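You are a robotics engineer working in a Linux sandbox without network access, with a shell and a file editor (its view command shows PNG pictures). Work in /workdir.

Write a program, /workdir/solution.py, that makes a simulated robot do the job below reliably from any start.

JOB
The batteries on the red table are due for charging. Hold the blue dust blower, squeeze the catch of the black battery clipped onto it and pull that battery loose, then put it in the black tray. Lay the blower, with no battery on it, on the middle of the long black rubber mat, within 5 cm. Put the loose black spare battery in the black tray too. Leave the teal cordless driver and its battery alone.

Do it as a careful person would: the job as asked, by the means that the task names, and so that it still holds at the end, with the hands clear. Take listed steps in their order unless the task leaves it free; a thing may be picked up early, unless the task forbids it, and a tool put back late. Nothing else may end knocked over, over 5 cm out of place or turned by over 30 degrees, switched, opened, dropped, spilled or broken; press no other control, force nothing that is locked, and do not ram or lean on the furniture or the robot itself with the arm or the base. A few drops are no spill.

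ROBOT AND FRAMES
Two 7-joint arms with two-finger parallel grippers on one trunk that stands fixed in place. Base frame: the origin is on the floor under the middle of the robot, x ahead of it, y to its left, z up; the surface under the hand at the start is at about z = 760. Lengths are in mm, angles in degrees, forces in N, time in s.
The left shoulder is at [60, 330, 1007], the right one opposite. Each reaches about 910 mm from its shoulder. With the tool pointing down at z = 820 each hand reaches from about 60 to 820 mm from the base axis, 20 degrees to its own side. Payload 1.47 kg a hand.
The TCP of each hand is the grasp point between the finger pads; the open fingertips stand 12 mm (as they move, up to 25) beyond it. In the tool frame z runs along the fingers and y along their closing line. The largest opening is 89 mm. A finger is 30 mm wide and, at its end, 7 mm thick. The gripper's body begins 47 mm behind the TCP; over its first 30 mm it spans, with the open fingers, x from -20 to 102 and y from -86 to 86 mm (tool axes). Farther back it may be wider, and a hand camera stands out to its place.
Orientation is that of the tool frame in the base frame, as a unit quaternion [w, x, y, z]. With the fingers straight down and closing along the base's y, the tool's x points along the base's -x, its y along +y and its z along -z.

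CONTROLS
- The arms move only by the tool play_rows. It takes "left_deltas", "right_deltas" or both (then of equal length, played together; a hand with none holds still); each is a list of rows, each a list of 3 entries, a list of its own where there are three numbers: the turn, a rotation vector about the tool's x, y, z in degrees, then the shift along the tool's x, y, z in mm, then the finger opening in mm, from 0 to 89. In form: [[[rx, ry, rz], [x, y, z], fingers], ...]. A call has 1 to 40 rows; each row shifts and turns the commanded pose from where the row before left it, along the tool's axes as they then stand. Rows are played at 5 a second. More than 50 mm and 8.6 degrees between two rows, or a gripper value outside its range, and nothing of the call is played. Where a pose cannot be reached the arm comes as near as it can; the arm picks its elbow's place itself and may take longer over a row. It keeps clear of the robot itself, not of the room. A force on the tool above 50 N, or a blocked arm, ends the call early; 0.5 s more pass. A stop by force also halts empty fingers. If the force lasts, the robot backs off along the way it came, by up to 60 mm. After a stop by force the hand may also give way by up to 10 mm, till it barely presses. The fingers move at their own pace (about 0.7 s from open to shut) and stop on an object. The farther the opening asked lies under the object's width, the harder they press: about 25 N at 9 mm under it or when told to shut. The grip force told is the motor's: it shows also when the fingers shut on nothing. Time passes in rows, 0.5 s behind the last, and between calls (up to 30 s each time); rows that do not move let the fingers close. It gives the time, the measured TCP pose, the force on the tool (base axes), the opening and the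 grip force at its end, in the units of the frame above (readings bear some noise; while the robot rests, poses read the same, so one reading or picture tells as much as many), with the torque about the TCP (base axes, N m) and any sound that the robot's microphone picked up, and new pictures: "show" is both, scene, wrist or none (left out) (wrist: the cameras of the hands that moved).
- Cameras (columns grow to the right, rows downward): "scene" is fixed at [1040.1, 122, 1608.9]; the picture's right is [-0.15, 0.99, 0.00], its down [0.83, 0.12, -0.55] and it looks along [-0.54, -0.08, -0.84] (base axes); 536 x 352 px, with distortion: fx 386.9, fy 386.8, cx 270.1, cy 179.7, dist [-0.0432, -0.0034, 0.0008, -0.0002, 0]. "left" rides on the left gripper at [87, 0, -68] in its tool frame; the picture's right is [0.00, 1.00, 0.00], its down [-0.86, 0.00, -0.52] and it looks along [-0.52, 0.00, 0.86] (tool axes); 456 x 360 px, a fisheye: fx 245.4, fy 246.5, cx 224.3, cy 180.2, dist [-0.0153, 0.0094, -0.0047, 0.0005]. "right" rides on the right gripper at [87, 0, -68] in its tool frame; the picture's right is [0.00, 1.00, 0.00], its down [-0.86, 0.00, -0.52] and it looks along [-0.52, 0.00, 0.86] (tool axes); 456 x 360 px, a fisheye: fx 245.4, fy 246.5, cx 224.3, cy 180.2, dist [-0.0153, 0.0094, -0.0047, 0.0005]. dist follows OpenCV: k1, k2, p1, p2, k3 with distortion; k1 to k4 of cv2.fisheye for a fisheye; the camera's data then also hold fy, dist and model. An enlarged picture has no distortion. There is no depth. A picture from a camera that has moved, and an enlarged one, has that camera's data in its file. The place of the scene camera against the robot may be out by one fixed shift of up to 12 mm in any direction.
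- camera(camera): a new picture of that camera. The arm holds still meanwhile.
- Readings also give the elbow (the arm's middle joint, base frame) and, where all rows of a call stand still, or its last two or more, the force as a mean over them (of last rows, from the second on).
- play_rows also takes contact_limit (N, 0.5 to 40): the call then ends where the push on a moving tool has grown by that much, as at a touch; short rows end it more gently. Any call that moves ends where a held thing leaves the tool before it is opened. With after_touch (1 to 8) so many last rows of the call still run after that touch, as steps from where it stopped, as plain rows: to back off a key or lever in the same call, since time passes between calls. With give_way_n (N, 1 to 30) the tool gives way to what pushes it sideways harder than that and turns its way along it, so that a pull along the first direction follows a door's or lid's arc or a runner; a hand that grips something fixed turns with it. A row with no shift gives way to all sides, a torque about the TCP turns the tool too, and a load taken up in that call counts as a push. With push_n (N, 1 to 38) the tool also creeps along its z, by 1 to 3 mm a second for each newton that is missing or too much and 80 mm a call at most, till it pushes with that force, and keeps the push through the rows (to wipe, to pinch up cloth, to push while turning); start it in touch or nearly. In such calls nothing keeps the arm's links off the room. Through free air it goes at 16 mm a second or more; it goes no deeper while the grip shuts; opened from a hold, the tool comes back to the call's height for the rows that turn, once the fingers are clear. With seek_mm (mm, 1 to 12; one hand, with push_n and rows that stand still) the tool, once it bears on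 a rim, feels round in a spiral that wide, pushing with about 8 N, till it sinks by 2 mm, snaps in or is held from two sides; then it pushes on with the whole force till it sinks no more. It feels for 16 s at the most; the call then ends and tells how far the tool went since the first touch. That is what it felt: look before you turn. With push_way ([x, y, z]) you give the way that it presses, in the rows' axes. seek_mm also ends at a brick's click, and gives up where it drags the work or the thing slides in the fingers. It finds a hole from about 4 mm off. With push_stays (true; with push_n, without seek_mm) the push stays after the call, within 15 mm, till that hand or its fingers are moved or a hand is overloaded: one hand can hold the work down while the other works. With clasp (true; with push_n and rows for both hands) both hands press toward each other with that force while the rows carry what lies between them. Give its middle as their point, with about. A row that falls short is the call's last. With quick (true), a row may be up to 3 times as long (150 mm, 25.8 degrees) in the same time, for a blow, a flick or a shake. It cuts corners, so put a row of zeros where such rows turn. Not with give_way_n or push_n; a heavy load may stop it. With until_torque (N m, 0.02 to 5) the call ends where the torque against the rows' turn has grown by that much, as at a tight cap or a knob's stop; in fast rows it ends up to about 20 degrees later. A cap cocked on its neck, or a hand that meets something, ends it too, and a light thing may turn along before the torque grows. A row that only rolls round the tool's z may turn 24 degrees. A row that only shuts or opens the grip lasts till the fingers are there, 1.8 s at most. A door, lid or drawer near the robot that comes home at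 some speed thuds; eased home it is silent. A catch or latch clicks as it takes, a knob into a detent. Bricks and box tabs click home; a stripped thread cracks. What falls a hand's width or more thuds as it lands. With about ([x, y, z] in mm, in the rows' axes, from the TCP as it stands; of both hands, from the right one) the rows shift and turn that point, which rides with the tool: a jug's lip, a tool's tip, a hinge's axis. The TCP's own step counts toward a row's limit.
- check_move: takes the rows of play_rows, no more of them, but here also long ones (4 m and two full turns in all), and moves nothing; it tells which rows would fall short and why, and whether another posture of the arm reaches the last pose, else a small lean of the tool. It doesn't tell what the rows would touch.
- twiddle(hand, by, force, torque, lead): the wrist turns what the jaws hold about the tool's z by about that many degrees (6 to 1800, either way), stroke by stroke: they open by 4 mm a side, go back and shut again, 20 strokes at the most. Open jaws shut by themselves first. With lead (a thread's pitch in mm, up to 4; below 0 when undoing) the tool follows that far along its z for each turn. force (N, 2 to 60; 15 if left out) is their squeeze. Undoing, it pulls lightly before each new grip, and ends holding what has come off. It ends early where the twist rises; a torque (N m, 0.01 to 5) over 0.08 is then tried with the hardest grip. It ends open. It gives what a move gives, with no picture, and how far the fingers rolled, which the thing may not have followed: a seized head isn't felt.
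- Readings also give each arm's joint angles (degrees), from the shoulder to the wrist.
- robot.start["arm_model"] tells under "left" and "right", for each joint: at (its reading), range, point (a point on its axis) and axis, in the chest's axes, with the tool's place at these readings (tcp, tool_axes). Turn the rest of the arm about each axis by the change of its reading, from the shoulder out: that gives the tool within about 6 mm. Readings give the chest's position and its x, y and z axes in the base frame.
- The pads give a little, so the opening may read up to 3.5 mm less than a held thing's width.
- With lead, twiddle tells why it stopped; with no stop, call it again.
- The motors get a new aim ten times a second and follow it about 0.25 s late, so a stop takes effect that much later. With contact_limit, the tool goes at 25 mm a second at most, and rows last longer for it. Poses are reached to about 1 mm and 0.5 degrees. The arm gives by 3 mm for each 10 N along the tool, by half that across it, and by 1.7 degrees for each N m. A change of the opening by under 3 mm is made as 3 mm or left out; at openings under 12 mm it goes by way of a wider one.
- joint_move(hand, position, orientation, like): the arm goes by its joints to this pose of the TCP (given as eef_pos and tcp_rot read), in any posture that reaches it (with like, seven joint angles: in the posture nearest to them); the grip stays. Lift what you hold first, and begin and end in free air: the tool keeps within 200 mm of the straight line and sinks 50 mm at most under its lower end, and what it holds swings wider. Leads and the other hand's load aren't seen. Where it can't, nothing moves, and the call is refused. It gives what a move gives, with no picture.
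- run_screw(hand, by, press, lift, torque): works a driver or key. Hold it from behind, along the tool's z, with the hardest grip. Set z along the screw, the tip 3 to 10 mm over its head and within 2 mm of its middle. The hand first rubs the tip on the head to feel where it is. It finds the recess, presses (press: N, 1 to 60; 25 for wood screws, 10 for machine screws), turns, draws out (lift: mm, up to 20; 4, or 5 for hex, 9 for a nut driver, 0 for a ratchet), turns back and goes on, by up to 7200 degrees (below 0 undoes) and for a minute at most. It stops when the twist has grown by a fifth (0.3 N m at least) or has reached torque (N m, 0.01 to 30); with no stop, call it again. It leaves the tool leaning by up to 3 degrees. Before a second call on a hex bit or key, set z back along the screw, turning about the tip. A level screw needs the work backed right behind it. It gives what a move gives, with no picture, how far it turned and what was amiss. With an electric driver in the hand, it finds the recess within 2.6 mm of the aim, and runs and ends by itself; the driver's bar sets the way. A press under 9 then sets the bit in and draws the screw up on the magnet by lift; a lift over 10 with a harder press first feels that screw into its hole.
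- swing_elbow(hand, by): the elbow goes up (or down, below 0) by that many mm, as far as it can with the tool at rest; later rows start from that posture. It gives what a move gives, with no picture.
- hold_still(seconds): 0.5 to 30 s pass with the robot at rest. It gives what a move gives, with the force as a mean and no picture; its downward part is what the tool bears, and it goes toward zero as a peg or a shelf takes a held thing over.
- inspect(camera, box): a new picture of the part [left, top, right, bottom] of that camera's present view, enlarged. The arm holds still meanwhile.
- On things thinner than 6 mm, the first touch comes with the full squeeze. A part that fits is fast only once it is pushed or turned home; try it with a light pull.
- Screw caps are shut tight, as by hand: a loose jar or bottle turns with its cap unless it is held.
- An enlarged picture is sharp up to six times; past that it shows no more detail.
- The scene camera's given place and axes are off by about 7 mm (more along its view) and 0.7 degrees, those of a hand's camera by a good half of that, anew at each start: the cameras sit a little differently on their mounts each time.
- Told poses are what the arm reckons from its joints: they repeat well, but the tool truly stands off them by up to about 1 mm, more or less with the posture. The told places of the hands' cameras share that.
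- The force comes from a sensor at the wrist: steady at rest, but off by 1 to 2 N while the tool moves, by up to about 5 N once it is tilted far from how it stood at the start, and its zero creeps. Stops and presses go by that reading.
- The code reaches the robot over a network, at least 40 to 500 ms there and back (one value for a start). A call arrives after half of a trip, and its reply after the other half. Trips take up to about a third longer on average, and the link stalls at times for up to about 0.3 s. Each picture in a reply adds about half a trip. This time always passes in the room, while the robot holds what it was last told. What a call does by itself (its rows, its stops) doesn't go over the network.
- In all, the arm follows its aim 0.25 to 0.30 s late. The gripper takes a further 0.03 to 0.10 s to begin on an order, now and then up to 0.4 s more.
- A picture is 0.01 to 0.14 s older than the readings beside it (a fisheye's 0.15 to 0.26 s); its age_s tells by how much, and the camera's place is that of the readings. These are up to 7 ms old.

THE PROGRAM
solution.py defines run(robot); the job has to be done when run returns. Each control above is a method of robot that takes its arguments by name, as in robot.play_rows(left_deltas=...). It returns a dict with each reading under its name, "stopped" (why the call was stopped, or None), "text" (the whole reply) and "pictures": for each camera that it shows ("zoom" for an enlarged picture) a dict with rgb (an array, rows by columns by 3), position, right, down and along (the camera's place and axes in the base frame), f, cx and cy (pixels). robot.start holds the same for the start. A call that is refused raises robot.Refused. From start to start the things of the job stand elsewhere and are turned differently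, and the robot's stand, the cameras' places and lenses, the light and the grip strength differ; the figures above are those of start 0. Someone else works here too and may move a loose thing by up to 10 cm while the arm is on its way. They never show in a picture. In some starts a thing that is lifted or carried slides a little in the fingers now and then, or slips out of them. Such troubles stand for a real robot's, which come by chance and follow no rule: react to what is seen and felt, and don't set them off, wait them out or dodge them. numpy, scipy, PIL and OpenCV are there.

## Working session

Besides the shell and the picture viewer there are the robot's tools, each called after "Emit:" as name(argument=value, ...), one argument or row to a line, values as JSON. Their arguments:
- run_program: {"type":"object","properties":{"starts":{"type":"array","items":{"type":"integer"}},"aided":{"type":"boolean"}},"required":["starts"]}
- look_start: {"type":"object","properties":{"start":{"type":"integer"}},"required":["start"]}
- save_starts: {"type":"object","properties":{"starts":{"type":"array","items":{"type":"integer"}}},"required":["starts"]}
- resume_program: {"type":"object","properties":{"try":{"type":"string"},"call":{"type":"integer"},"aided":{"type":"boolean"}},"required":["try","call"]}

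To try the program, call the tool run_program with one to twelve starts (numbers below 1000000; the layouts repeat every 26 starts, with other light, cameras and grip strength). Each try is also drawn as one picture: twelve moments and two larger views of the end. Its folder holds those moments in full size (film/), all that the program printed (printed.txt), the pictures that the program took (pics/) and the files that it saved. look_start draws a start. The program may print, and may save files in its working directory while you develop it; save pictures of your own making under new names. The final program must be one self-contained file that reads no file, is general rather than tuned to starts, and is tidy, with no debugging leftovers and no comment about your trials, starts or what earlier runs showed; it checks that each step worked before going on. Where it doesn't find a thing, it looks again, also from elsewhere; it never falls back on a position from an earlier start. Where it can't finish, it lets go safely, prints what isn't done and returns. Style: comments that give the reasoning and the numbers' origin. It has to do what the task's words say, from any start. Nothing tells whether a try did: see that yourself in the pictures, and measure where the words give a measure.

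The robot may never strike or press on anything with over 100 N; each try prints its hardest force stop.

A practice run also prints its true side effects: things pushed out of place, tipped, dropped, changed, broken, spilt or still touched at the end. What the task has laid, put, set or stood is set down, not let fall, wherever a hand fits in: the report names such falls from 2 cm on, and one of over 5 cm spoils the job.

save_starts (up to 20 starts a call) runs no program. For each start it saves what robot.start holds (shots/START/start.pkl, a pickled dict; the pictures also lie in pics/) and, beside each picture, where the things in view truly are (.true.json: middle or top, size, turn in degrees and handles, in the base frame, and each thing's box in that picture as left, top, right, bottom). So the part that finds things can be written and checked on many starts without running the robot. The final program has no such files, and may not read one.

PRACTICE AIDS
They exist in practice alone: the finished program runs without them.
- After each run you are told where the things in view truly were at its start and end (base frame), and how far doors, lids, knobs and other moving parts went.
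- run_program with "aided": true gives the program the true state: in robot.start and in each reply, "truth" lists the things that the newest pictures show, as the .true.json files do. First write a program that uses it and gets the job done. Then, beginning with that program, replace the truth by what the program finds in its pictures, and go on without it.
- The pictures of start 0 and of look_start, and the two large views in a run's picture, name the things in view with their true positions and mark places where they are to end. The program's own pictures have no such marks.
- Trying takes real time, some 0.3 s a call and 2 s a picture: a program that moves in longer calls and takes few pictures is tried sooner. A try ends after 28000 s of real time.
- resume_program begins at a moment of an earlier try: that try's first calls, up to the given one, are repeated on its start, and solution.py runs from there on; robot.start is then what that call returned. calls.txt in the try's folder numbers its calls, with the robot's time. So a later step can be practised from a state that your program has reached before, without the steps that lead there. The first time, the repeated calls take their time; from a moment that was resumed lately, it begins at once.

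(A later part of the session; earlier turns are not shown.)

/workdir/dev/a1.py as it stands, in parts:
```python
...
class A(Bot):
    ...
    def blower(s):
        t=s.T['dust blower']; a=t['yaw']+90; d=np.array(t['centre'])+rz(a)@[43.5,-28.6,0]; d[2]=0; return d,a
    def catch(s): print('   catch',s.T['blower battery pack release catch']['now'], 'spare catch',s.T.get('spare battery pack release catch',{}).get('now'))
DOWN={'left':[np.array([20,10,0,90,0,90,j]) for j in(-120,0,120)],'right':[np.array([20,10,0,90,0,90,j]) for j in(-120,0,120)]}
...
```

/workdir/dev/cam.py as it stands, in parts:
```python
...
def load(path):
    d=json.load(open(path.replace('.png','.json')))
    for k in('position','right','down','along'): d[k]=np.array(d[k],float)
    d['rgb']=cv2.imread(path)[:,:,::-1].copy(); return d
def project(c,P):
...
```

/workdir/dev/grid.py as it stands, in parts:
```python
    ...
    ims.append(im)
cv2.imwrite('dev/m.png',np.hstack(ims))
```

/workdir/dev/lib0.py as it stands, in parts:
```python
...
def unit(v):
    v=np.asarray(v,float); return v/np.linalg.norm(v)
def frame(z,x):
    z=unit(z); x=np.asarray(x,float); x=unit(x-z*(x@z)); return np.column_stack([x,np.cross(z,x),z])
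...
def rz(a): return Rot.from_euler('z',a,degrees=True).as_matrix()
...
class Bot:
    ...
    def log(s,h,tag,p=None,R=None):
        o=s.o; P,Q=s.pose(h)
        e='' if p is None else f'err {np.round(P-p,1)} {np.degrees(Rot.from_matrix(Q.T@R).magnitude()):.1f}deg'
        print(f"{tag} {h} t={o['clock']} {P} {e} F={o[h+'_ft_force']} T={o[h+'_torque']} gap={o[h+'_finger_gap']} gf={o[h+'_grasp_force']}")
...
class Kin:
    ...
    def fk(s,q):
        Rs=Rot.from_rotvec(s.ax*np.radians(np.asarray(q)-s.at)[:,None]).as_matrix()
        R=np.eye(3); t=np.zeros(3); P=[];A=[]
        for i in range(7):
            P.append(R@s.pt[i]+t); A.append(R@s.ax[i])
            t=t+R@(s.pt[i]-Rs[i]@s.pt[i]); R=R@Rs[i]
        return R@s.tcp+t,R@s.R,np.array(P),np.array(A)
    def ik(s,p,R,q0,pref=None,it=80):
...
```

```bash
cd /workdir; for s in 4 11 15 16 17 18 19 20 21 25; do echo "=== $s"; f=runs/017_start$s/log.txt; grep -E '^(grip left|carry|pull right)' $f | awk '{printf "%s ", substr($1,1,1); for(i=1;i<=NF;i++) if($i ~ /^F=/) printf "%s ", $(i+2); printf "%s|", $(NF-1)}' | sed 's/gap=//g; s/gf=//g; s/F=//g; s/\]//g'; grep -m1 'grip right' $f | awk '{print $NF}'; grep -E 'truth (spare|ticket|dust)' $f | sed 's/    truth //; s/ battery pack//; s/\.0//g; s/,//g' | awk '{k=$1; if((k=="dust" && $NF>1)||k=="ticket"||(k=="spare" && ($4+0<779 || $NF>2))) printf "%s; ", $0}' | sed 's/dust blower/B/g'; grep -E 'truth blower batt' $f | sed 's/    truth blower battery pack/bb/; s/\.0//g; s/,//g' | awk '{if($NF>2) printf "%s; ", $0}'; grep STOP $f | grep -v 'changed by as much'; echo; done
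```

```text
=== 4
g 0.9 47.9|c -5.0 49.3|p -2.6 73.1|p -5.4 73.1|p -8.4 73.1|p -2.4 73.1|p -2.4 73.1|c -9.0 49.3|g 0.3 88.8|gf=27.4
spare [624 -24 777] 71 0; ticket tray [420 -170 777] -90 0; B [650 213 845] -99 6; B [456 165 846] -105 7; B [457 164 844] -105 5; B [455 164 843] -105 5; B [454 162 844] -105 5; B [455 164 843] -105 5; B [454 163 846] -105 6; B [521 185 853] -105 7; B [520 184 844] -104 6; bb [709 173 931] -99 6; bb [510 118 931] -105 7; bb [509 116 930] -105 5; bb [507 117 929] -105 5; bb [506 115 931] -105 5; bb [504 119 940] -104 5; bb [504 119 943] -104 5; bb [508 116 980] -105 5; bb [365 -171 979] -82 5; bb [365 -171 824] -83 5; bb [365 -170 795] -82 5; bb [365 -169 783] -83 5; 
=== 11
g 0.6 47.9|c -11.7 47.9|p -0.7 73.0|p -1.6 73.0|p -1.6 73.0|p -1.9 73.0|p -1.5 73.0|c -10.0 47.9|g -0.2 88.9|gf=27.5
spare [565 -8 777] -1 0; ticket tray [470 -170 777] -90 0; 
=== 15
g -0.3 48.0|c -11.6 48.0|p -3.5 72.8|p -1.9 72.8|p -2.1 72.8|p -2.1 72.8|p -1.9 72.8|c -10.0 48.9|g -0.5 88.8|gf=21.9
spare [458 -7 777] -82 0; ticket tray [420 -170 777] -90 0; B [518 184 849] -104 4; B [517 183 841] -104 3; 
=== 16
g 1.5 48.1|c -11.3 48.1|p -0.6 72.9|p -2.1 72.9|p -1.8 72.9|p -1.8 72.9|p -2.0 72.9|c -8.9 48.1|g 0.6 88.8|gf=27.8
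spare [610 -70 777] 4 0; ticket tray [470 -220 777] -90 0; 
=== 17
g 0.6 48.1|c -12.3 48.1|p -2.5 72.9|p -2.2 72.9|p -2.3 72.9|p -2.5 72.9|p -2.5 72.9|c -10.0 48.1|g -0.3 88.8|gf=22.2
spare [644 -7 777] -5 0; ticket tray [470 -120 777] -90 0; B [700 264 847] -98 2; spare [644 -9 777] -5 0; 
=== 18
g -0.4 48.1|c -13.3 48.1|p -0.6 72.8|p -5.5 72.8|p -2.2 72.8|p -2.3 72.8|p -2.4 72.8|c -11.2 48.1|g -2.6 88.7|gf=27.3
spare [576 -66 777] -51 0; ticket tray [420 -220 777] -90 0; 
=== 19
g 0.4 48.0|c -11.2 48.0|p -1.0 73.0|p -1.3 73.0|p -1.5 73.0|p -1.4 73.0|p -1.3 73.0|c -9.2 48.0|g 0.3 89.0|gf=27.4
spare [439 10 777] 89 0; ticket tray [420 -170 777] -90 0; spare [381 19 777] 89 0; 
=== 20
g -0.9 48.0|c -12.4 48.0|p -1.0 72.8|p -1.7 72.8|p -1.9 72.8|p -2.0 72.8|p -1.7 72.8|c -10.1 48.0|g -0.7 88.4|gf=22.4
spare [449 -9 777] -26 0; ticket tray [470 -170 777] -90 0; spare [496 8 777] -25 0; spare [520 17 777] -25 0; 
=== 21
g 1.0 47.9|c -11.7 47.9|p -1.1 72.7|p -2.1 72.7|p -2.5 72.7|p -2.5 72.7|p -2.3 72.7|c -9.9 47.9|g -0.9 88.9|gf=24.0
spare [655 -76 777] 71 0; ticket tray [470 -220 777] -90 0; 
=== 25
g 0.0 48.1|c -11.7 48.1|p -2.1 72.8|p -1.8 72.8|p -1.7 72.8|p -1.9 72.8|p -2.1 72.8|c -9.8 48.1|g -0.3 88.3|gf=27.6
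spare [710 62 777] -133 0; ticket tray [520 -120 777] -90 0; spare [719 -20 777] -131 0; 
```

```bash
cd /workdir; cat > dev/data.py <<'E'
import pickle,glob,numpy as np
def runs(pat='runs/01[5-9]_start*'):
    for r in sorted(glob.glob(pat)):
        try: yield r,pickle.load(open(r+'/data.pkl','rb'))
        except FileNotFoundError: pass
E
python - <<'E'
import sys; sys.path.insert(0,'dev')
from data import *; import cv2
ims=[]
for r,D in runs():
    d=[x for x in D if x['tag']=='survey' and x['hand']=='left'][0]
    im=np.ascontiguousarray(d['pic']['rgb'][30:290,30:456,::-1]); cv2.putText(im,r[9:],(3,14),0,.5,(0,255,255),1); ims.append(im)
    if r.endswith('t22'): ex=[np.ascontiguousarray(x['pic']['rgb'][30:290,30:456,::-1]) for x in D if x['tag'] in('final',)]
ims+=ex
print({k:(v if k!='rgb' else v.shape) for k,v in d['pic'].items()})
M=np.vstack([np.hstack(ims[i:i+5]) for i in range(0,25,5)]); cv2.imwrite('dev/m.png',M)
E
```

```text
{'position': array([ 561.2,  336.5, 1218.1]), 'right': array([ 1.0e+00,  7.0e-04, -4.1e-03]), 'down': array([ 0.0026, -0.8557,  0.5174]), 'along': array([-0.0031, -0.5174, -0.8557]), 'f': 245.4, 'cx': 224.3, 'cy': 180.2, 'fy': 246.5, 'dist': array([-0.0153,  0.0094, -0.0047,  0.0005]), 'model': 'fisheye', 'age_s': 0.192, 'rgb': (360, 456, 3)}
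```

View /workdir/dev/m.png

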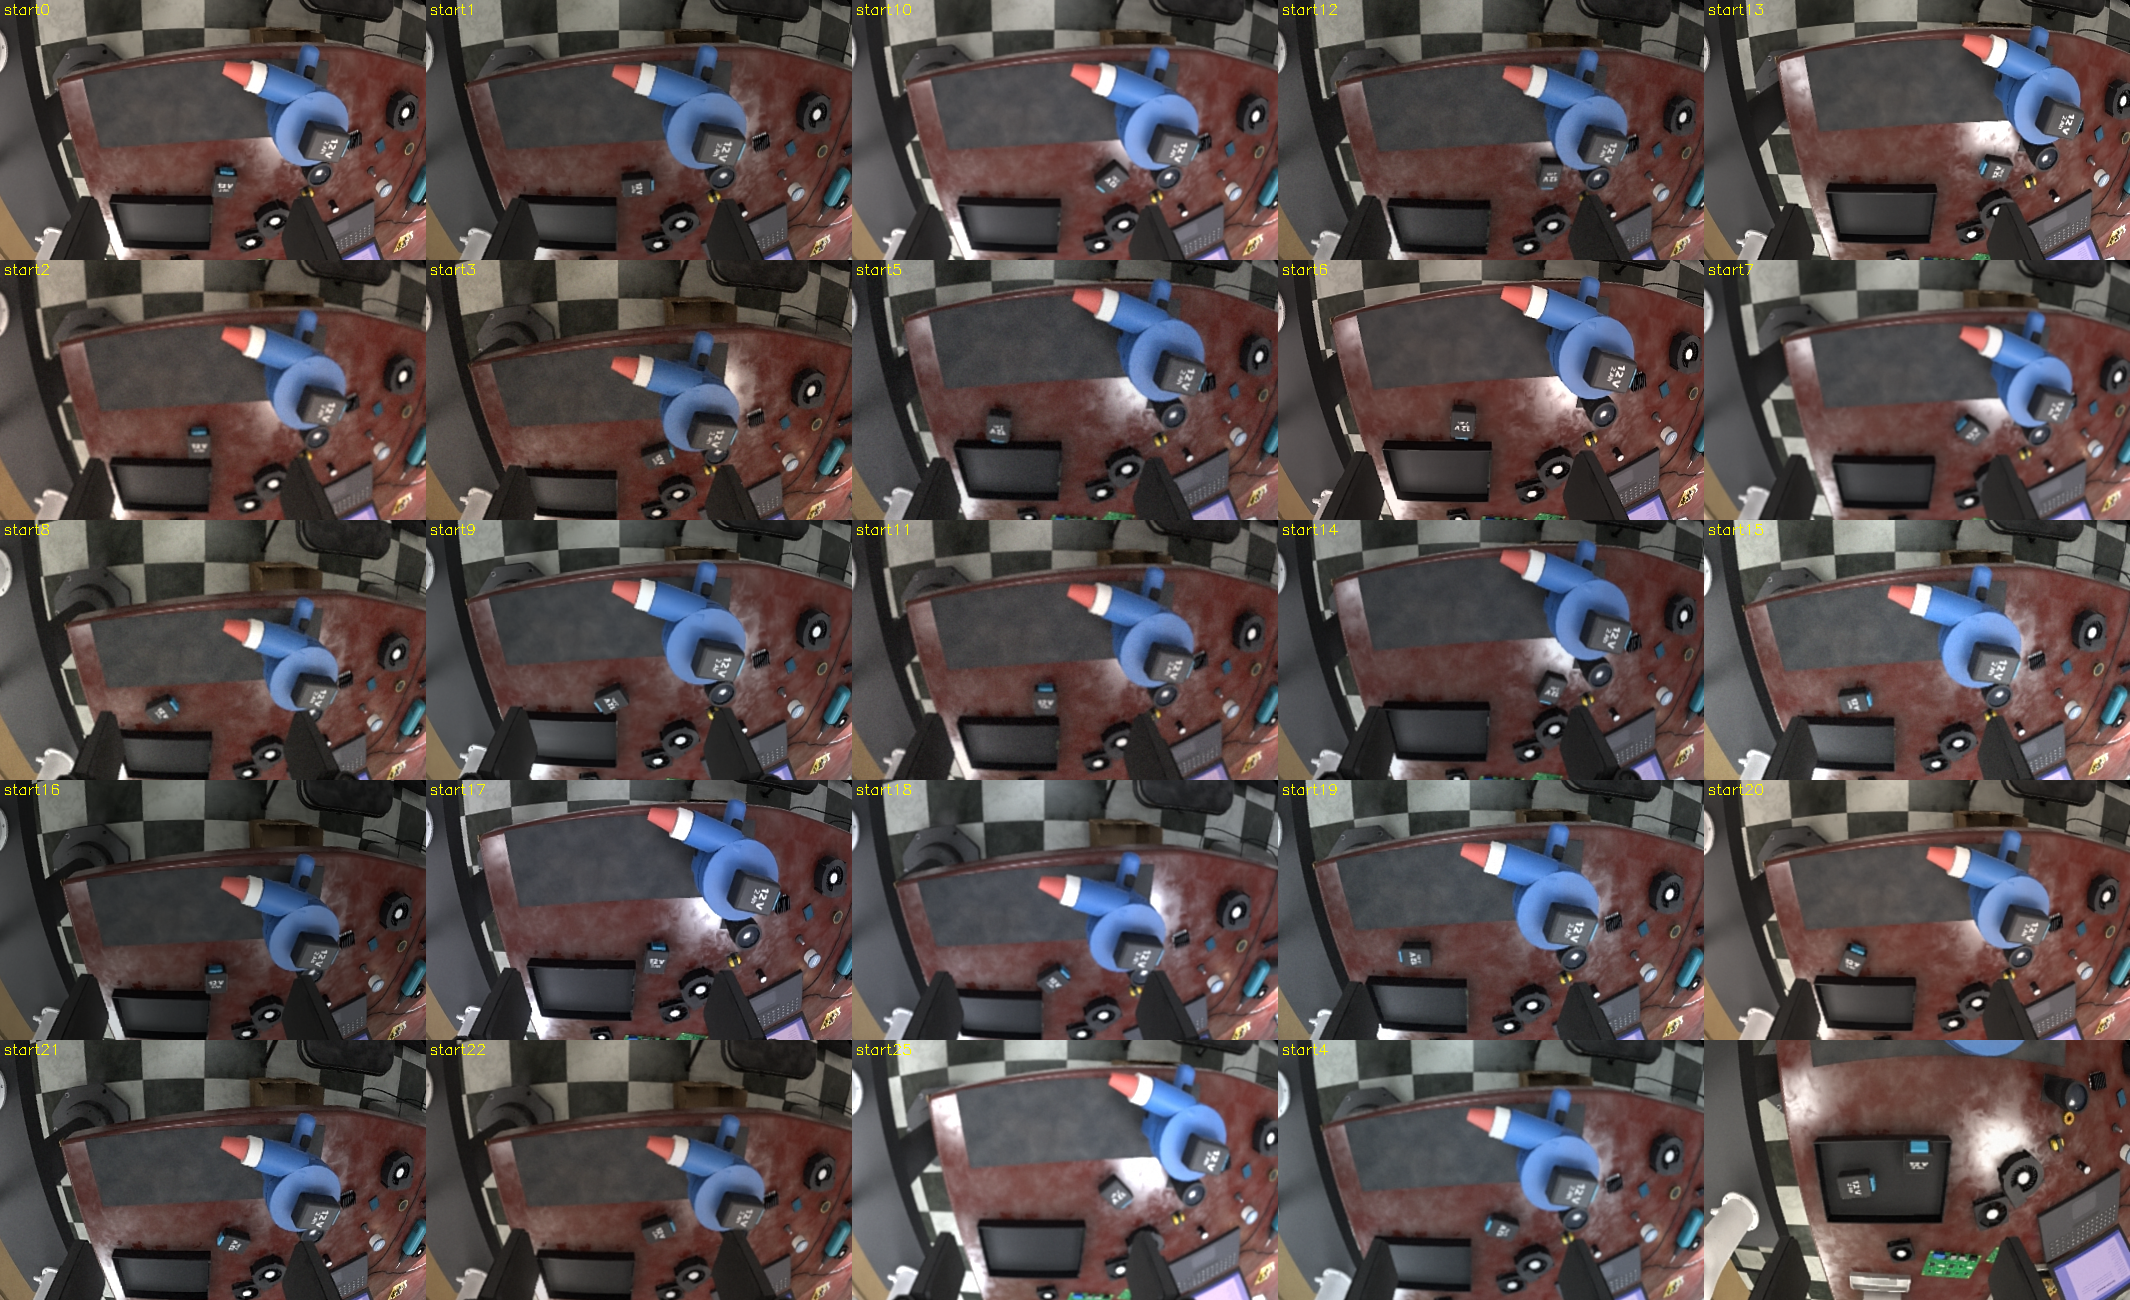

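```bash
cd /workdir; cat > dev/stats.py <<'E'
import sys; sys.path.insert(0,'dev')
from data import *; from cam import project; from lib0 import rz; import cv2
S={}
def samp(pic,P):
    uv=project(pic,P); ok=(uv[:,0]>2)&(uv[:,0]<453)&(uv[:,1]>2)&(uv[:,1]<220)
    im=cv2.GaussianBlur(pic['rgb'].astype(np.float32),(0,0),.8); uv=uv[ok].round().astype(int); return im[uv[:,1],uv[:,0]]
def grid(c,yaw,a,b,z):
    g=np.stack(np.meshgrid(np.linspace(*a,7),np.linspace(*b,7),[0]),-1).reshape(-1,3); return g@rz(yaw+90).T+[c[0],c[1],z]
for r,D in runs():
  for d in D:
    T=d['truth']; k=d['hand']+' '+d['tag']; p=d['pic']
    def add(n,P):
        s=samp(p,P)
        if len(s): S.setdefault(n,[]).append(s)
    if k=='left survey':
        t=T['rubber bench mat']; add('mat',grid(t['centre'],t['yaw'],(-230,-20),(-70,40),763)); add('table',grid(t['centre'],t['yaw'],(-240,100),(-105,-97),760))
        t=T['blower battery pack']; add('disc',grid(t['centre'],t['yaw'],(-50,-20),(45,55),909))
    if k=='right survey':
        t=T['ticket tray']; add('trayfloor',grid(t['centre'],t['yaw'],(-100,100),(-60,60),763)); add('table2',grid(t['centre'],t['yaw'],(-130,200),(-140,-120),760))
    if k=='left front':
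        t=T['blower battery pack']; a=np.radians(np.linspace(190,250,9)); add('discside',np.vstack([np.c_[-12+64*np.cos(a),7+64*np.sin(a),a*0+z] for z in(870,900)])@rz(t['yaw']+90).T+[*t['centre'][:2],0])
        add('motor',np.array([[-50,v,z] for v in(-10,0,10) for z in(780,800,820)])@rz(t['yaw']+90).T+[*t['centre'][:2],0])
    if k in('right b50','right b110'):
        t=T['blower battery pack']; add('battop',grid(t['centre'],t['yaw'],(22,27),(-15,15),943))
    if k in('right s120','right s50'):
        t=T['spare battery pack']; add('sparetop',grid(t['centre'],t['yaw'],(22,26),(-15,15),794))
for n,L in S.items():
    A=np.vstack(L); l=np.log(A+8); red=l[:,0]-(l[:,1]+l[:,2])/2; bg=l[:,2]-l[:,1]
    print(f'{n:10s} lum',np.percentile(A.mean(1),[1,10,50,90,99]).round(),'red',np.percentile(red,[1,10,50,90,99]).round(2),'b-g',np.percentile(bg,[1,10,50,90,99]).round(2))
    if n in('mat','trayfloor'): print('   per run red',np.round([np.median(np.log(A[:,0]+8)-np.log(A[:,1:]+8).mean(1)) for A in L],2))
# white body
W=[]
for r,D in runs():
  for d in D[:2]:
    s=d['pic']['rgb'][-30:,150:300].reshape(-1,3).astype(float); b=d['pic']['rgb'][-3:,150:300].reshape(-1,3).astype(float); m=np.median(b,0); W.append((int(m.mean()),round(float(np.log(m[0]+8)-np.log(m[1:]+8).mean()),2)))
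print(W[::2]); print(W[1::2])
E
python dev/stats.py; python - <<'E'
import sys; sys.path.insert(0,'/workdir/dev')
from data import *; import cv2,os
os.chdir('/workdir')
ims=[]
for r,D in runs():
    for x in D:
        if x['tag']=='b50' and len(ims)<12: ims.append(np.ascontiguousarray(x['pic']['rgb'][:,:,::-1]))
M=np.vstack([np.hstack(ims[i:i+4]) for i in range(0,12,4)]); cv2.imwrite('dev/m.png',M)
E
```

```text
mat        lum [50. 60. 71. 85. 99.] red [-0.1  -0.06 -0.    0.08  0.12] b-g [-0.07 -0.04  0.01  0.05  0.08]
   per run red [ 0.06  0.02  0.    0.02  0.03  0.1   0.09 -0.01  0.07 -0.01  0.03 -0.03
  0.02 -0.04 -0.03 -0.03 -0.05 -0.07 -0.07  0.06 -0.03  0.06 -0.05 -0.08]
table      lum [ 52.  64.  77. 104. 254.] red [0.   0.26 0.4  0.51 0.58] b-g [-0.15 -0.11 -0.05 -0.    0.04]
disc       lum [119. 133. 151. 174. 188.] red [-0.57 -0.54 -0.45 -0.36 -0.29] b-g [0.25 0.29 0.34 0.38 0.42]
trayfloor  lum [40. 46. 57. 67. 76.] red [-0.12 -0.08 -0.02  0.07  0.09] b-g [-0.04 -0.02  0.03  0.08  0.13]
   per run red [-0.    0.02 -0.03  0.07  0.    0.05  0.01 -0.06  0.02 -0.    0.08  0.08
 -0.01 -0.03 -0.03 -0.02 -0.11 -0.08 -0.07 -0.02 -0.08  0.03 -0.04 -0.02]
table2     lum [ 21.  53.  71. 100. 116.] red [0.07 0.2  0.36 0.53 0.67] b-g [-0.15 -0.11 -0.05  0.01  0.07]
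discside   lum [ 69.  77.  88.  98. 113.] red [-0.78 -0.73 -0.63 -0.52 -0.37] b-g [0.29 0.38 0.43 0.48 0.52]
motor      lum [16. 46. 62. 71. 82.] red [-0.74 -0.7  -0.63 -0.53  0.  ] b-g [0.05 0.37 0.43 0.47 0.49]
battop     lum [53. 63. 76. 87. 95.] red [-0.1  -0.06  0.    0.08  0.1 ] b-g [-0.05 -0.03  0.01  0.06  0.11]
sparetop   lum [ 41.  54.  67.  86. 248.] red [-0.11 -0.06 -0.01  0.06  0.11] b-g [-0.04 -0.02  0.02  0.07  0.12]
[(137, 0.1), (116, 0.07), (38, -0.01), (52, 0.06), (36, 0.02), (182, 0.13), (26, 0.1), (113, 0.05), (119, 0.13), (188, 0.03), (173, 0.05), (181, -0.0), (166, 0.05), (175, -0.01), (220, 0.0), (99, 0.0), (185, -0.02), (187, -0.03), (34, -0.1), (200, 0.09), (32, -0.05), (160, 0.09), (215, -0.02), (196, -0.05)]
[(168, 0.03), (40, 0.01), (200, -0.0), (120, 0.11), (189, 0.03), (149, 0.08), (161, 0.04), (152, -0.03), (41, -0.03), (97, 0.07), (172, 0.1), (36, 0.07), (34, -0.01), (150, 0.0), (118, 0.02), (176, 0.01), (151, -0.08), (29, -0.05), (101, 0.01), (43, -0.04), (110, -0.01), (33, 0.01), (38, -0.07), (210, 0.0)]
```

View /workdir/dev/m.png

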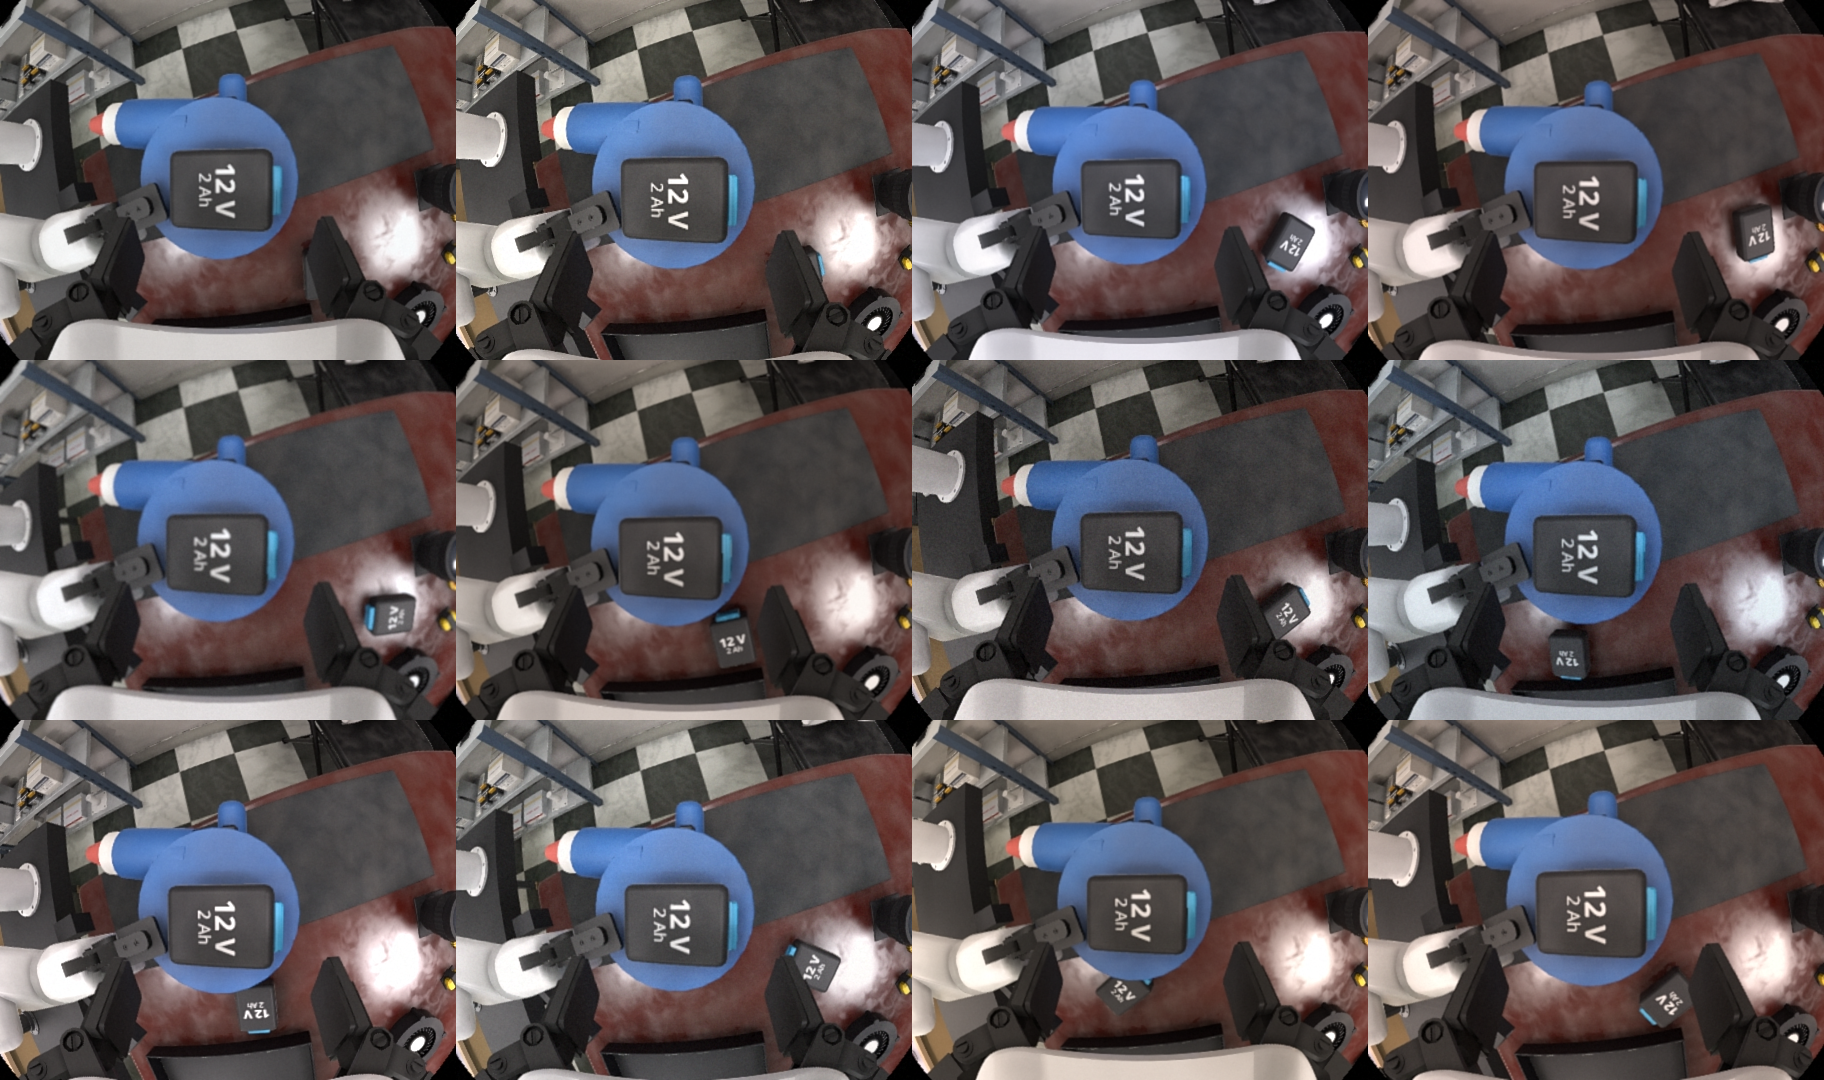

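```bash
cd /workdir; cat > dev/tmpl.py <<'E'
import sys; sys.path.insert(0,'dev')
from data import *; from cam import project; from lib0 import rz; import cv2
k=8; u,v=np.meshgrid(np.arange(-50*k,50*k+1)/k,np.arange(-40*k,40*k+1)/k,indexing='ij')   # rows: u, cols: v
acc=[]
for r,D in runs():
  for d in D:
    if d['tag']!='b50' or d['truth']['blower battery pack']['tilt']: continue
    t=d['truth']['blower battery pack']; c=np.array([*t['centre'][:2],943.]); a=t['yaw']+90
    for it in range(3):
        P=np.stack([u,v,0*u],-1)@rz(a).T+c; m=project(d['pic'],P).astype(np.float32)
        im=cv2.remap(d['pic']['rgb'],m[...,0],m[...,1],cv2.INTER_CUBIC).astype(np.float32)
        g=im.mean(2); 
        if not acc: break
        ref=acc[0].mean(2); sl=np.s_[25*k:75*k,17*k:63*k]
        W=np.eye(2,3,dtype=np.float32)
        sh=cv2.matchTemplate(g,ref[sl],cv2.TM_CCOEFF_NORMED); j,i=cv2.minMaxLoc(sh)[3]
        c=c+rz(a)@[(i-25*k)/k,(j-17*k)/k,0]
    acc.append(im); print(r,(c[:2]-t['centre'][:2]).round(1))
M=np.mean(acc,0); np.save('dev/top.npy',M)
o=np.ascontiguousarray(np.clip(M*1.3,0,255).astype(np.uint8)[::-1,::-1,::-1])
for x in range(0,81,10): cv2.line(o,(x*k,0),(x*k,12),(0,255,255),1)
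for x in range(0,101,10): cv2.line(o,(0,x*k),(12,x*k),(0,255,255),1)
cv2.imwrite('dev/m.png',o)
l=np.log(M+8); bg=l[...,2]-l[...,0]
print('along u',[(i/k-50,round(float(bg[i,60*k]),2)) for i in list(range(10*k,20*k,k))+list(range(80*k,90*k,k))])
print('along v',[(j/k-40,round(float(bg[30*k,j]),2)) for j in list(range(9*k,19*k,k))+list(range(62*k,72*k,k))])
E
python dev/tmpl.py
```

```text
runs/015_start0 [0. 0.]
runs/015_start1 [-3.4 -5.9]
runs/016_start10 [-2.8 -3.8]
runs/016_start12 [-3.6 -6.6]
runs/016_start13 [-2.8 -0.4]
runs/016_start2 [-4.6 -2.5]
runs/016_start3 [-0.6  0.4]
runs/016_start5 [-3.  -1.7]
runs/016_start6 [ -1.5 -10.1]
runs/016_start7 [-1.5 -8.5]
runs/016_start8 [ 2.9 -3.7]
runs/017_start11 [-2.2 -4.3]
runs/017_start15 [ 1.2 -2.6]
runs/017_start17 [-0.8 -1.7]
runs/017_start19 [-3.6 -3.9]
runs/017_start20 [-7.1 -3. ]
runs/017_start21 [-4.2 -5.5]
runs/017_start25 [ 1.7 -3.1]
along u [(-40.0, 0.66), (-39.0, 0.65), (-38.0, 0.65), (-37.0, 0.63), (-36.0, 0.62), (-35.0, 0.61), (-34.0, 0.58), (-33.0, 0.55), (-32.0, 0.47), (-31.0, 0.36), (30.0, 0.02), (31.0, 0.02), (32.0, 0.05), (33.0, 0.16), (34.0, 0.33), (35.0, 0.51), (36.0, 0.62), (37.0, 0.66), (38.0, 0.67), (39.0, 0.67)]
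along v [(-31.0, 0.59), (-30.0, 0.59), (-29.0, 0.58), (-28.0, 0.57), (-27.0, 0.56), (-26.0, 0.55), (-25.0, 0.54), (-24.0, 0.54), (-23.0, 0.52), (-22.0, 0.5), (22.0, 0.03), (23.0, 0.02), (24.0, 0.03), (25.0, 0.02), (26.0, 0.03), (27.0, 0.05), (28.0, 0.16), (29.0, 0.32), (30.0, 0.45), (31.0, 0.55)]
```

View /workdir/dev/m.png

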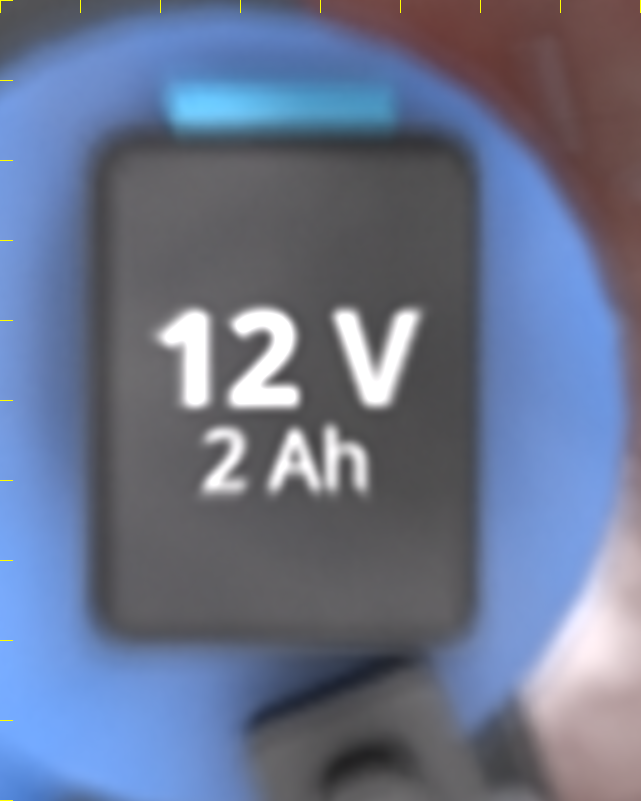

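```bash
cd /workdir; cat > dev/fing.py <<'E'
import sys; sys.path.insert(0,'dev')
from data import *; from cam import project; from lib0 import *; import cv2
ims=[]
for r,D in runs():
  if not r.endswith(('t0','t6','t20','t25')): continue
  L=[d for d in D if d['hand']=='right' and d['read']['right_finger_gap']>88 and d['tag'] in('survey','b200','b110','placed','survey2','final')]
  m=np.median([d['pic']['rgb'] for d in L],0).astype(np.uint8); d=L[0]
  q=d['read']['right_tcp_rot']; R=Rot.from_quat([*q[1:],q[0]]).as_matrix(); p=np.array(d['read']['right_eef_pos'])
  k=3.5; im=cv2.resize(np.clip((m/255.)**.6*255,0,255).astype(np.uint8)[:,:,::-1],None,fx=k,fy=k,interpolation=cv2.INTER_CUBIC)
  for s in(1,-1):
    for pl in([[15,44.4,-22],[15,44.4,12],[-15,44.4,12],[-15,44.4,-22]],[[15,44.4,12],[15,51.4,12],[15,51.4,-22]]):
      P=np.array(pl)*[1,s,1]; P=np.vstack([np.linspace(a,b,6) for a,b in zip(P,P[1:])])
      cv2.polylines(im,[np.int32((project(d['pic'],P@R.T+p)+.5)*k-.5)],False,(0,255,255),1)
  ims.append(im[int(190*k):,int(20*k):int(440*k)])
cv2.imwrite('dev/m.png',np.vstack(ims[:3]))
E
python dev/fing.py
```

```text
(no output)
```

View /workdir/dev/m.png

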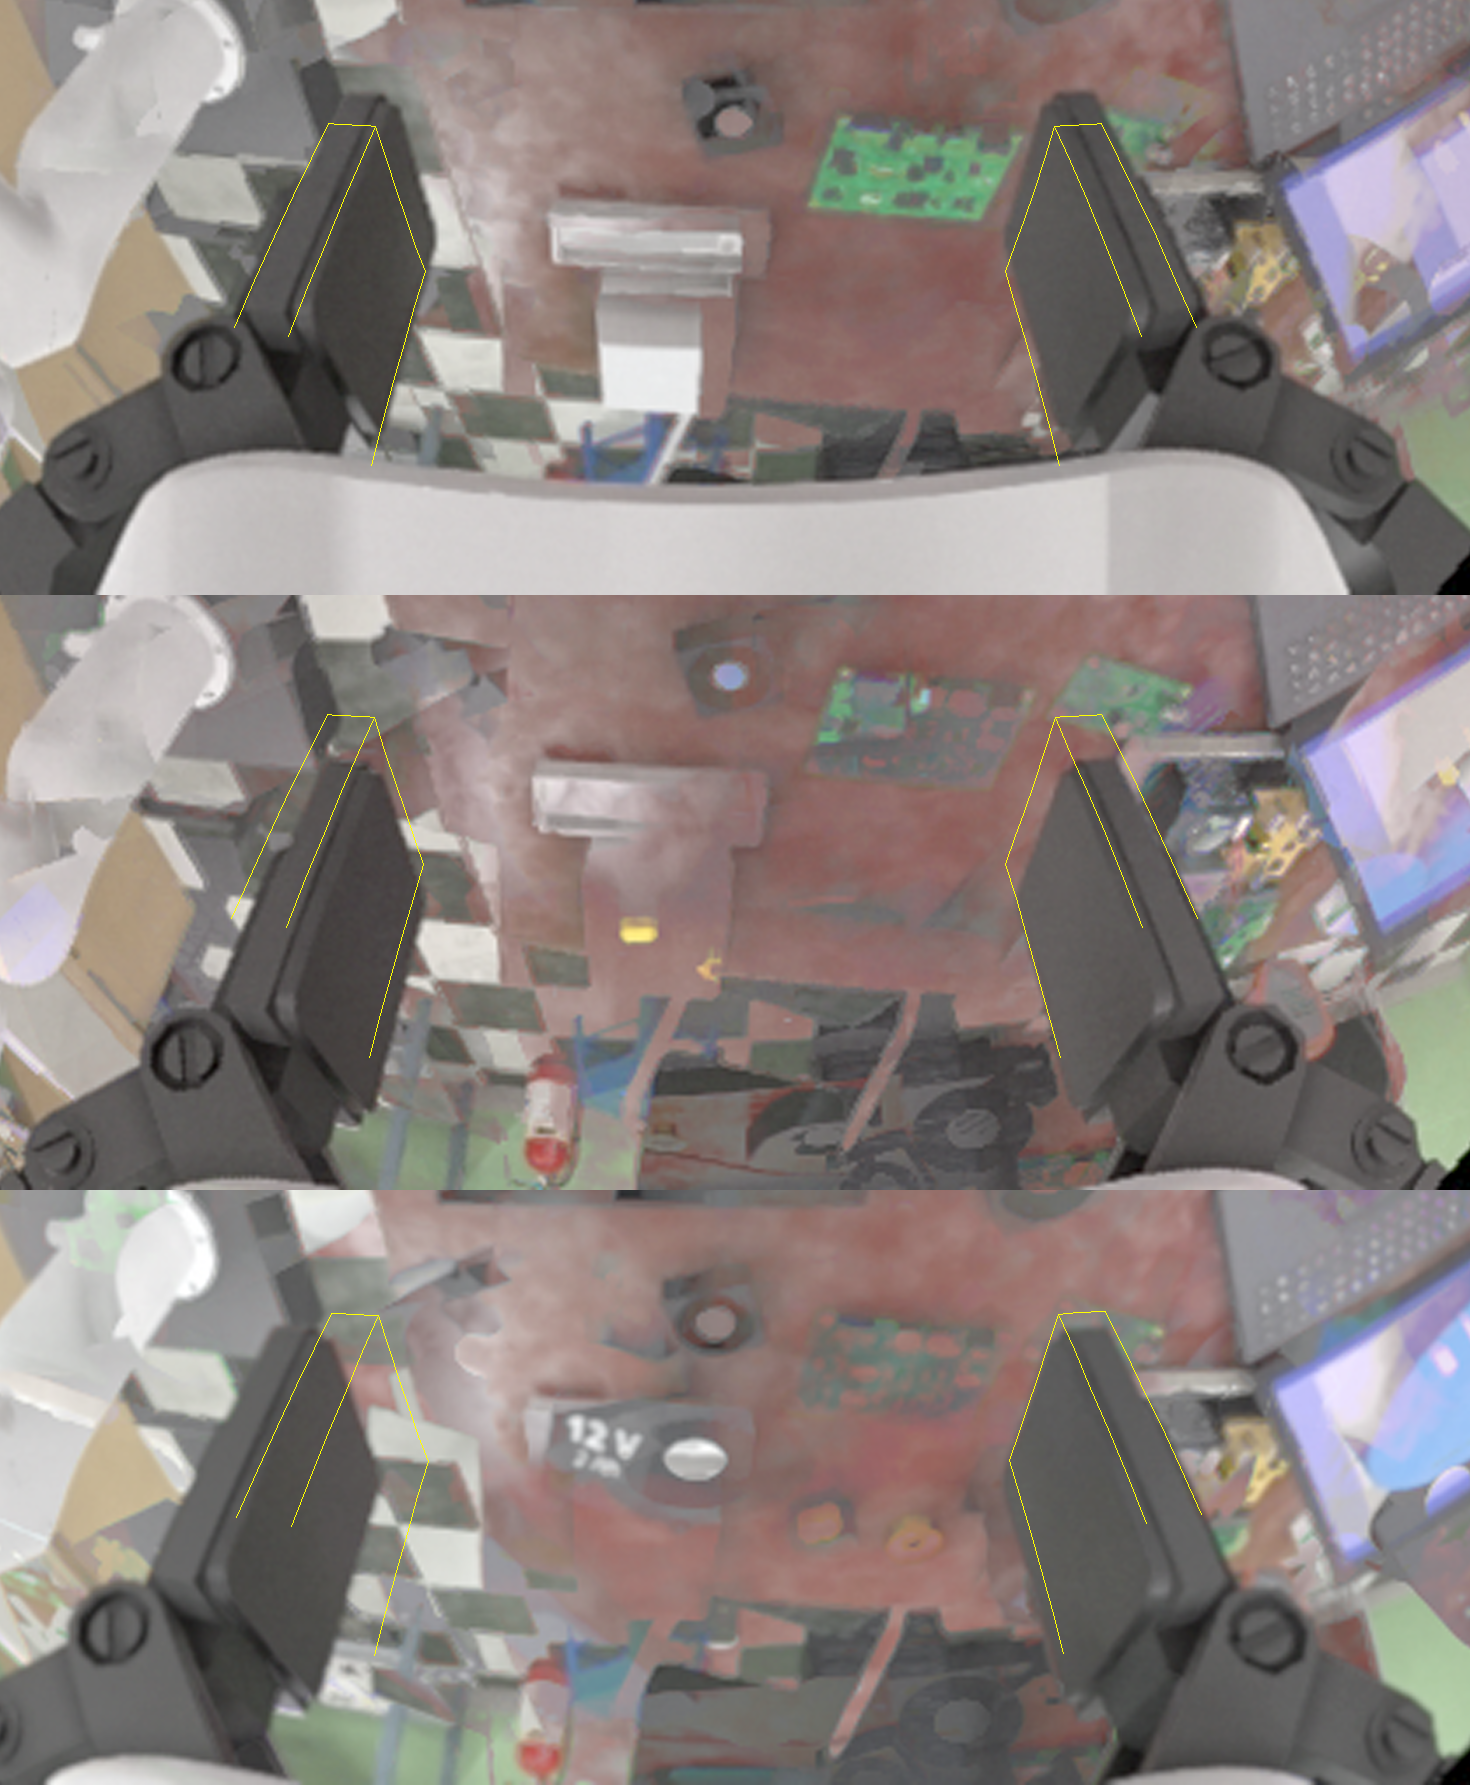

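```bash
cd /workdir; cat > dev/ik4.py <<'E'
import sys,pickle; sys.path.insert(0,'dev')
from lib0 import *
st=pickle.load(open('shots/14/start.pkl','rb')); KL=Kin(st,'left'); Z=np.array([0,0,1.])
def path(a,b):
    P=np.array([KL.fk(a+(b-a)*t)[0] for t in np.linspace(0,1,21)]); d=unit(P[-1]-P[0]); r=P-P[0]; t=np.clip(r@d,0,np.linalg.norm(P[-1]-P[0])); off=np.linalg.norm(r-np.outer(t,d),axis=1)
    return P[0].round(),P[-1].round(),'off',off.max().round(),'sink',(min(P[0,2],P[-1,2])-P[:,2].min()).round()
a=np.array([13,9,-4,76,1,95,99.])
print(path(a,np.array([14,-14,18,144,-120,55,52.])),path(a,np.array([16,-9,23,139,-114,61,49.])))
for disc in((738,180),(688,130),(788,230),(688,230),(788,130),(490,77),(490,177),(590,177)):
  for h in(1030,1060,1100):
    z=rz(14)@[1,0,0]; R=frame(z,np.cross(z,Z)); q,e,an,P=KL.ik(np.array([*disc,h])-115*z,R,[12,25,25,130,-135,84,65]); print(disc,h,q.round(),round(e,1),path(a,q)[2:], KL.ik(np.array([*disc,885])-115*z,R,q)[0].round())
E
python dev/ik4.py
```

```text
(array([ 561.,  244., 1149.]), array([ 556.,  182., 1077.]), 'off', np.float64(98.0), 'sink', np.float64(0.0)) (array([ 561.,  244., 1149.]), array([ 556.,  136., 1084.]), 'off', np.float64(77.0), 'sink', np.float64(0.0))
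(738, 180) 1030 [   8.    7.   24.  131. -126.   64.   55.] 0.0 ('off', np.float64(124.0), 'sink', np.float64(0.0)) [  14.   29.   21.  131. -134.   82.   67.]
(738, 180) 1060 [   9.    3.   23.  130. -124.   60.   52.] 0.0 ('off', np.float64(115.0), 'sink', np.float64(0.0)) [  15.   29.   20.  130. -134.   81.   68.]
(738, 180) 1100 [   9.   -1.   21.  128. -121.   55.   47.] 0.0 ('off', np.float64(106.0), 'sink', np.float64(0.0)) [  16.   29.   18.  130. -134.   81.   68.]
(688, 130) 1030 [  14.    5.   29.  134. -117.   70.   52.] 0.0 ('off', np.float64(95.0), 'sink', np.float64(0.0)) [  20.   29.   25.  132. -126.   87.   66.]
(688, 130) 1060 [  14.    1.   28.  133. -115.   67.   49.] 0.0 ('off', np.float64(82.0), 'sink', np.float64(0.0)) [  22.   29.   23.  132. -125.   87.   67.]
(688, 130) 1100 [  15.   -4.   26.  131. -112.   62.   44.] 0.0 ('off', np.float64(68.0), 'sink', np.float64(0.0)) [  23.   28.   21.  132. -125.   86.   67.]
(788, 230) 1030 [   3.   10.   20.  126. -135.   58.   58.] 0.0 ('off', np.float64(155.0), 'sink', np.float64(0.0)) [   7.   31.   17.  126. -143.   76.   68.]
(788, 230) 1060 [   3.    7.   19.  125. -133.   54.   55.] 0.0 ('off', np.float64(151.0), 'sink', np.float64(0.0)) [   8.   31.   17.  126. -143.   75.   69.]
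(788, 230) 1100 [   3.    3.   18.  123. -130.   49.   51.] 0.0 ('off', np.float64(148.0), 'sink', np.float64(0.0)) [   9.   31.   15.  126. -142.   75.   69.]
(688, 230) 1030 [   9.   -6.   20.  144. -128.   60.   60.] 0.0 ('off', np.float64(129.0), 'sink', np.float64(0.0)) [  14.   21.   18.  144. -135.   83.   74.]
(688, 230) 1060 [  10.  -10.   18.  143. -126.   56.   57.] 0.0 ('off', np.float64(122.0), 'sink', np.float64(0.0)) [  15.   21.   16.  144. -135.   82.   74.]
(688, 230) 1100 [  11.  -14.   16.  141. -124.   50.   51.] 0.0 ('off', np.float64(116.0), 'sink', np.float64(0.0)) [  17.   20.   15.  144. -135.   82.   75.]
(788, 130) 1030 [   9.   19.   27.  117. -126.   67.   49.] 0.0 ('off', np.float64(124.0), 'sink', np.float64(0.0)) [  14.   38.   23.  116. -134.   80.   60.]
(788, 130) 1060 [   9.   16.   27.  116. -124.   64.   46.] 0.0 ('off', np.float64(117.0), 'sink', np.float64(0.0)) [  15.   38.   22.  116. -134.   80.   60.]
(788, 130) 1100 [   8.   12.   27.  114. -121.   60.   42.] 0.0 ('off', np.float64(110.0), 'sink', np.float64(0.0)) [  16.   38.   21.  116. -134.   79.   61.]
(490, 77) 1030 [ 35.  -8.  41. 146. -87.  86.  50.] 0.0 ('off', np.float64(54.0), 'sink', np.float64(0.0)) [ 44.  25.  33. 142. -95. 102.  73.]
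(490, 77) 1060 [ 37. -13.  38. 146. -86.  83.  45.] 0.0 ('off', np.float64(48.0), 'sink', np.float64(0.0)) [ 47.  24.  31. 142. -94. 101.  73.]
(490, 77) 1100 [ 40. -18.  34. 144. -84.  81.  39.] 0.0 ('off', np.float64(42.0), 'sink', np.float64(9.0)) [ 50.  23.  27. 142. -94. 100.  73.]
(490, 177) 1030 [ 42. -29.  27. 165. -89.  74.  49.] 0.0 ('off', np.float64(30.0), 'sink', np.float64(0.0)) [ 47.  12.  24. 160. -96.  94.  80.]
(490, 177) 1060 [ 44. -35.  24. 164. -88.  72.  43.] 0.0 ('off', np.float64(29.0), 'sink', np.float64(0.0)) [ 49.  12.  22. 160. -96.  93.  80.]
(490, 177) 1100 [ 45. -40.  20. 162. -88.  70.  34.] 0.0 ('off', np.float64(28.0), 'sink', np.float64(0.0)) [ 52.  12.  19. 160. -96.  93.  80.]
(590, 177) 1030 [  23.  -16.   26.  154. -109.   67.   55.] 0.0 ('off', np.float64(77.0), 'sink', np.float64(0.0)) [  29.   17.   23.  151. -116.   90.   76.]
(590, 177) 1060 [  24.  -20.   23.  153. -107.   64.   50.] 0.0 ('off', np.float64(68.0), 'sink', np.float64(0.0)) [  31.   17.   21.  151. -116.   90.   76.]
(590, 177) 1100 [  26.  -26.   20.  151. -105.   60.   43.] 0.0 ('off', np.float64(55.0), 'sink', np.float64(0.0)) [  33.   17.   18.  151. -115.   89.   76.]
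```

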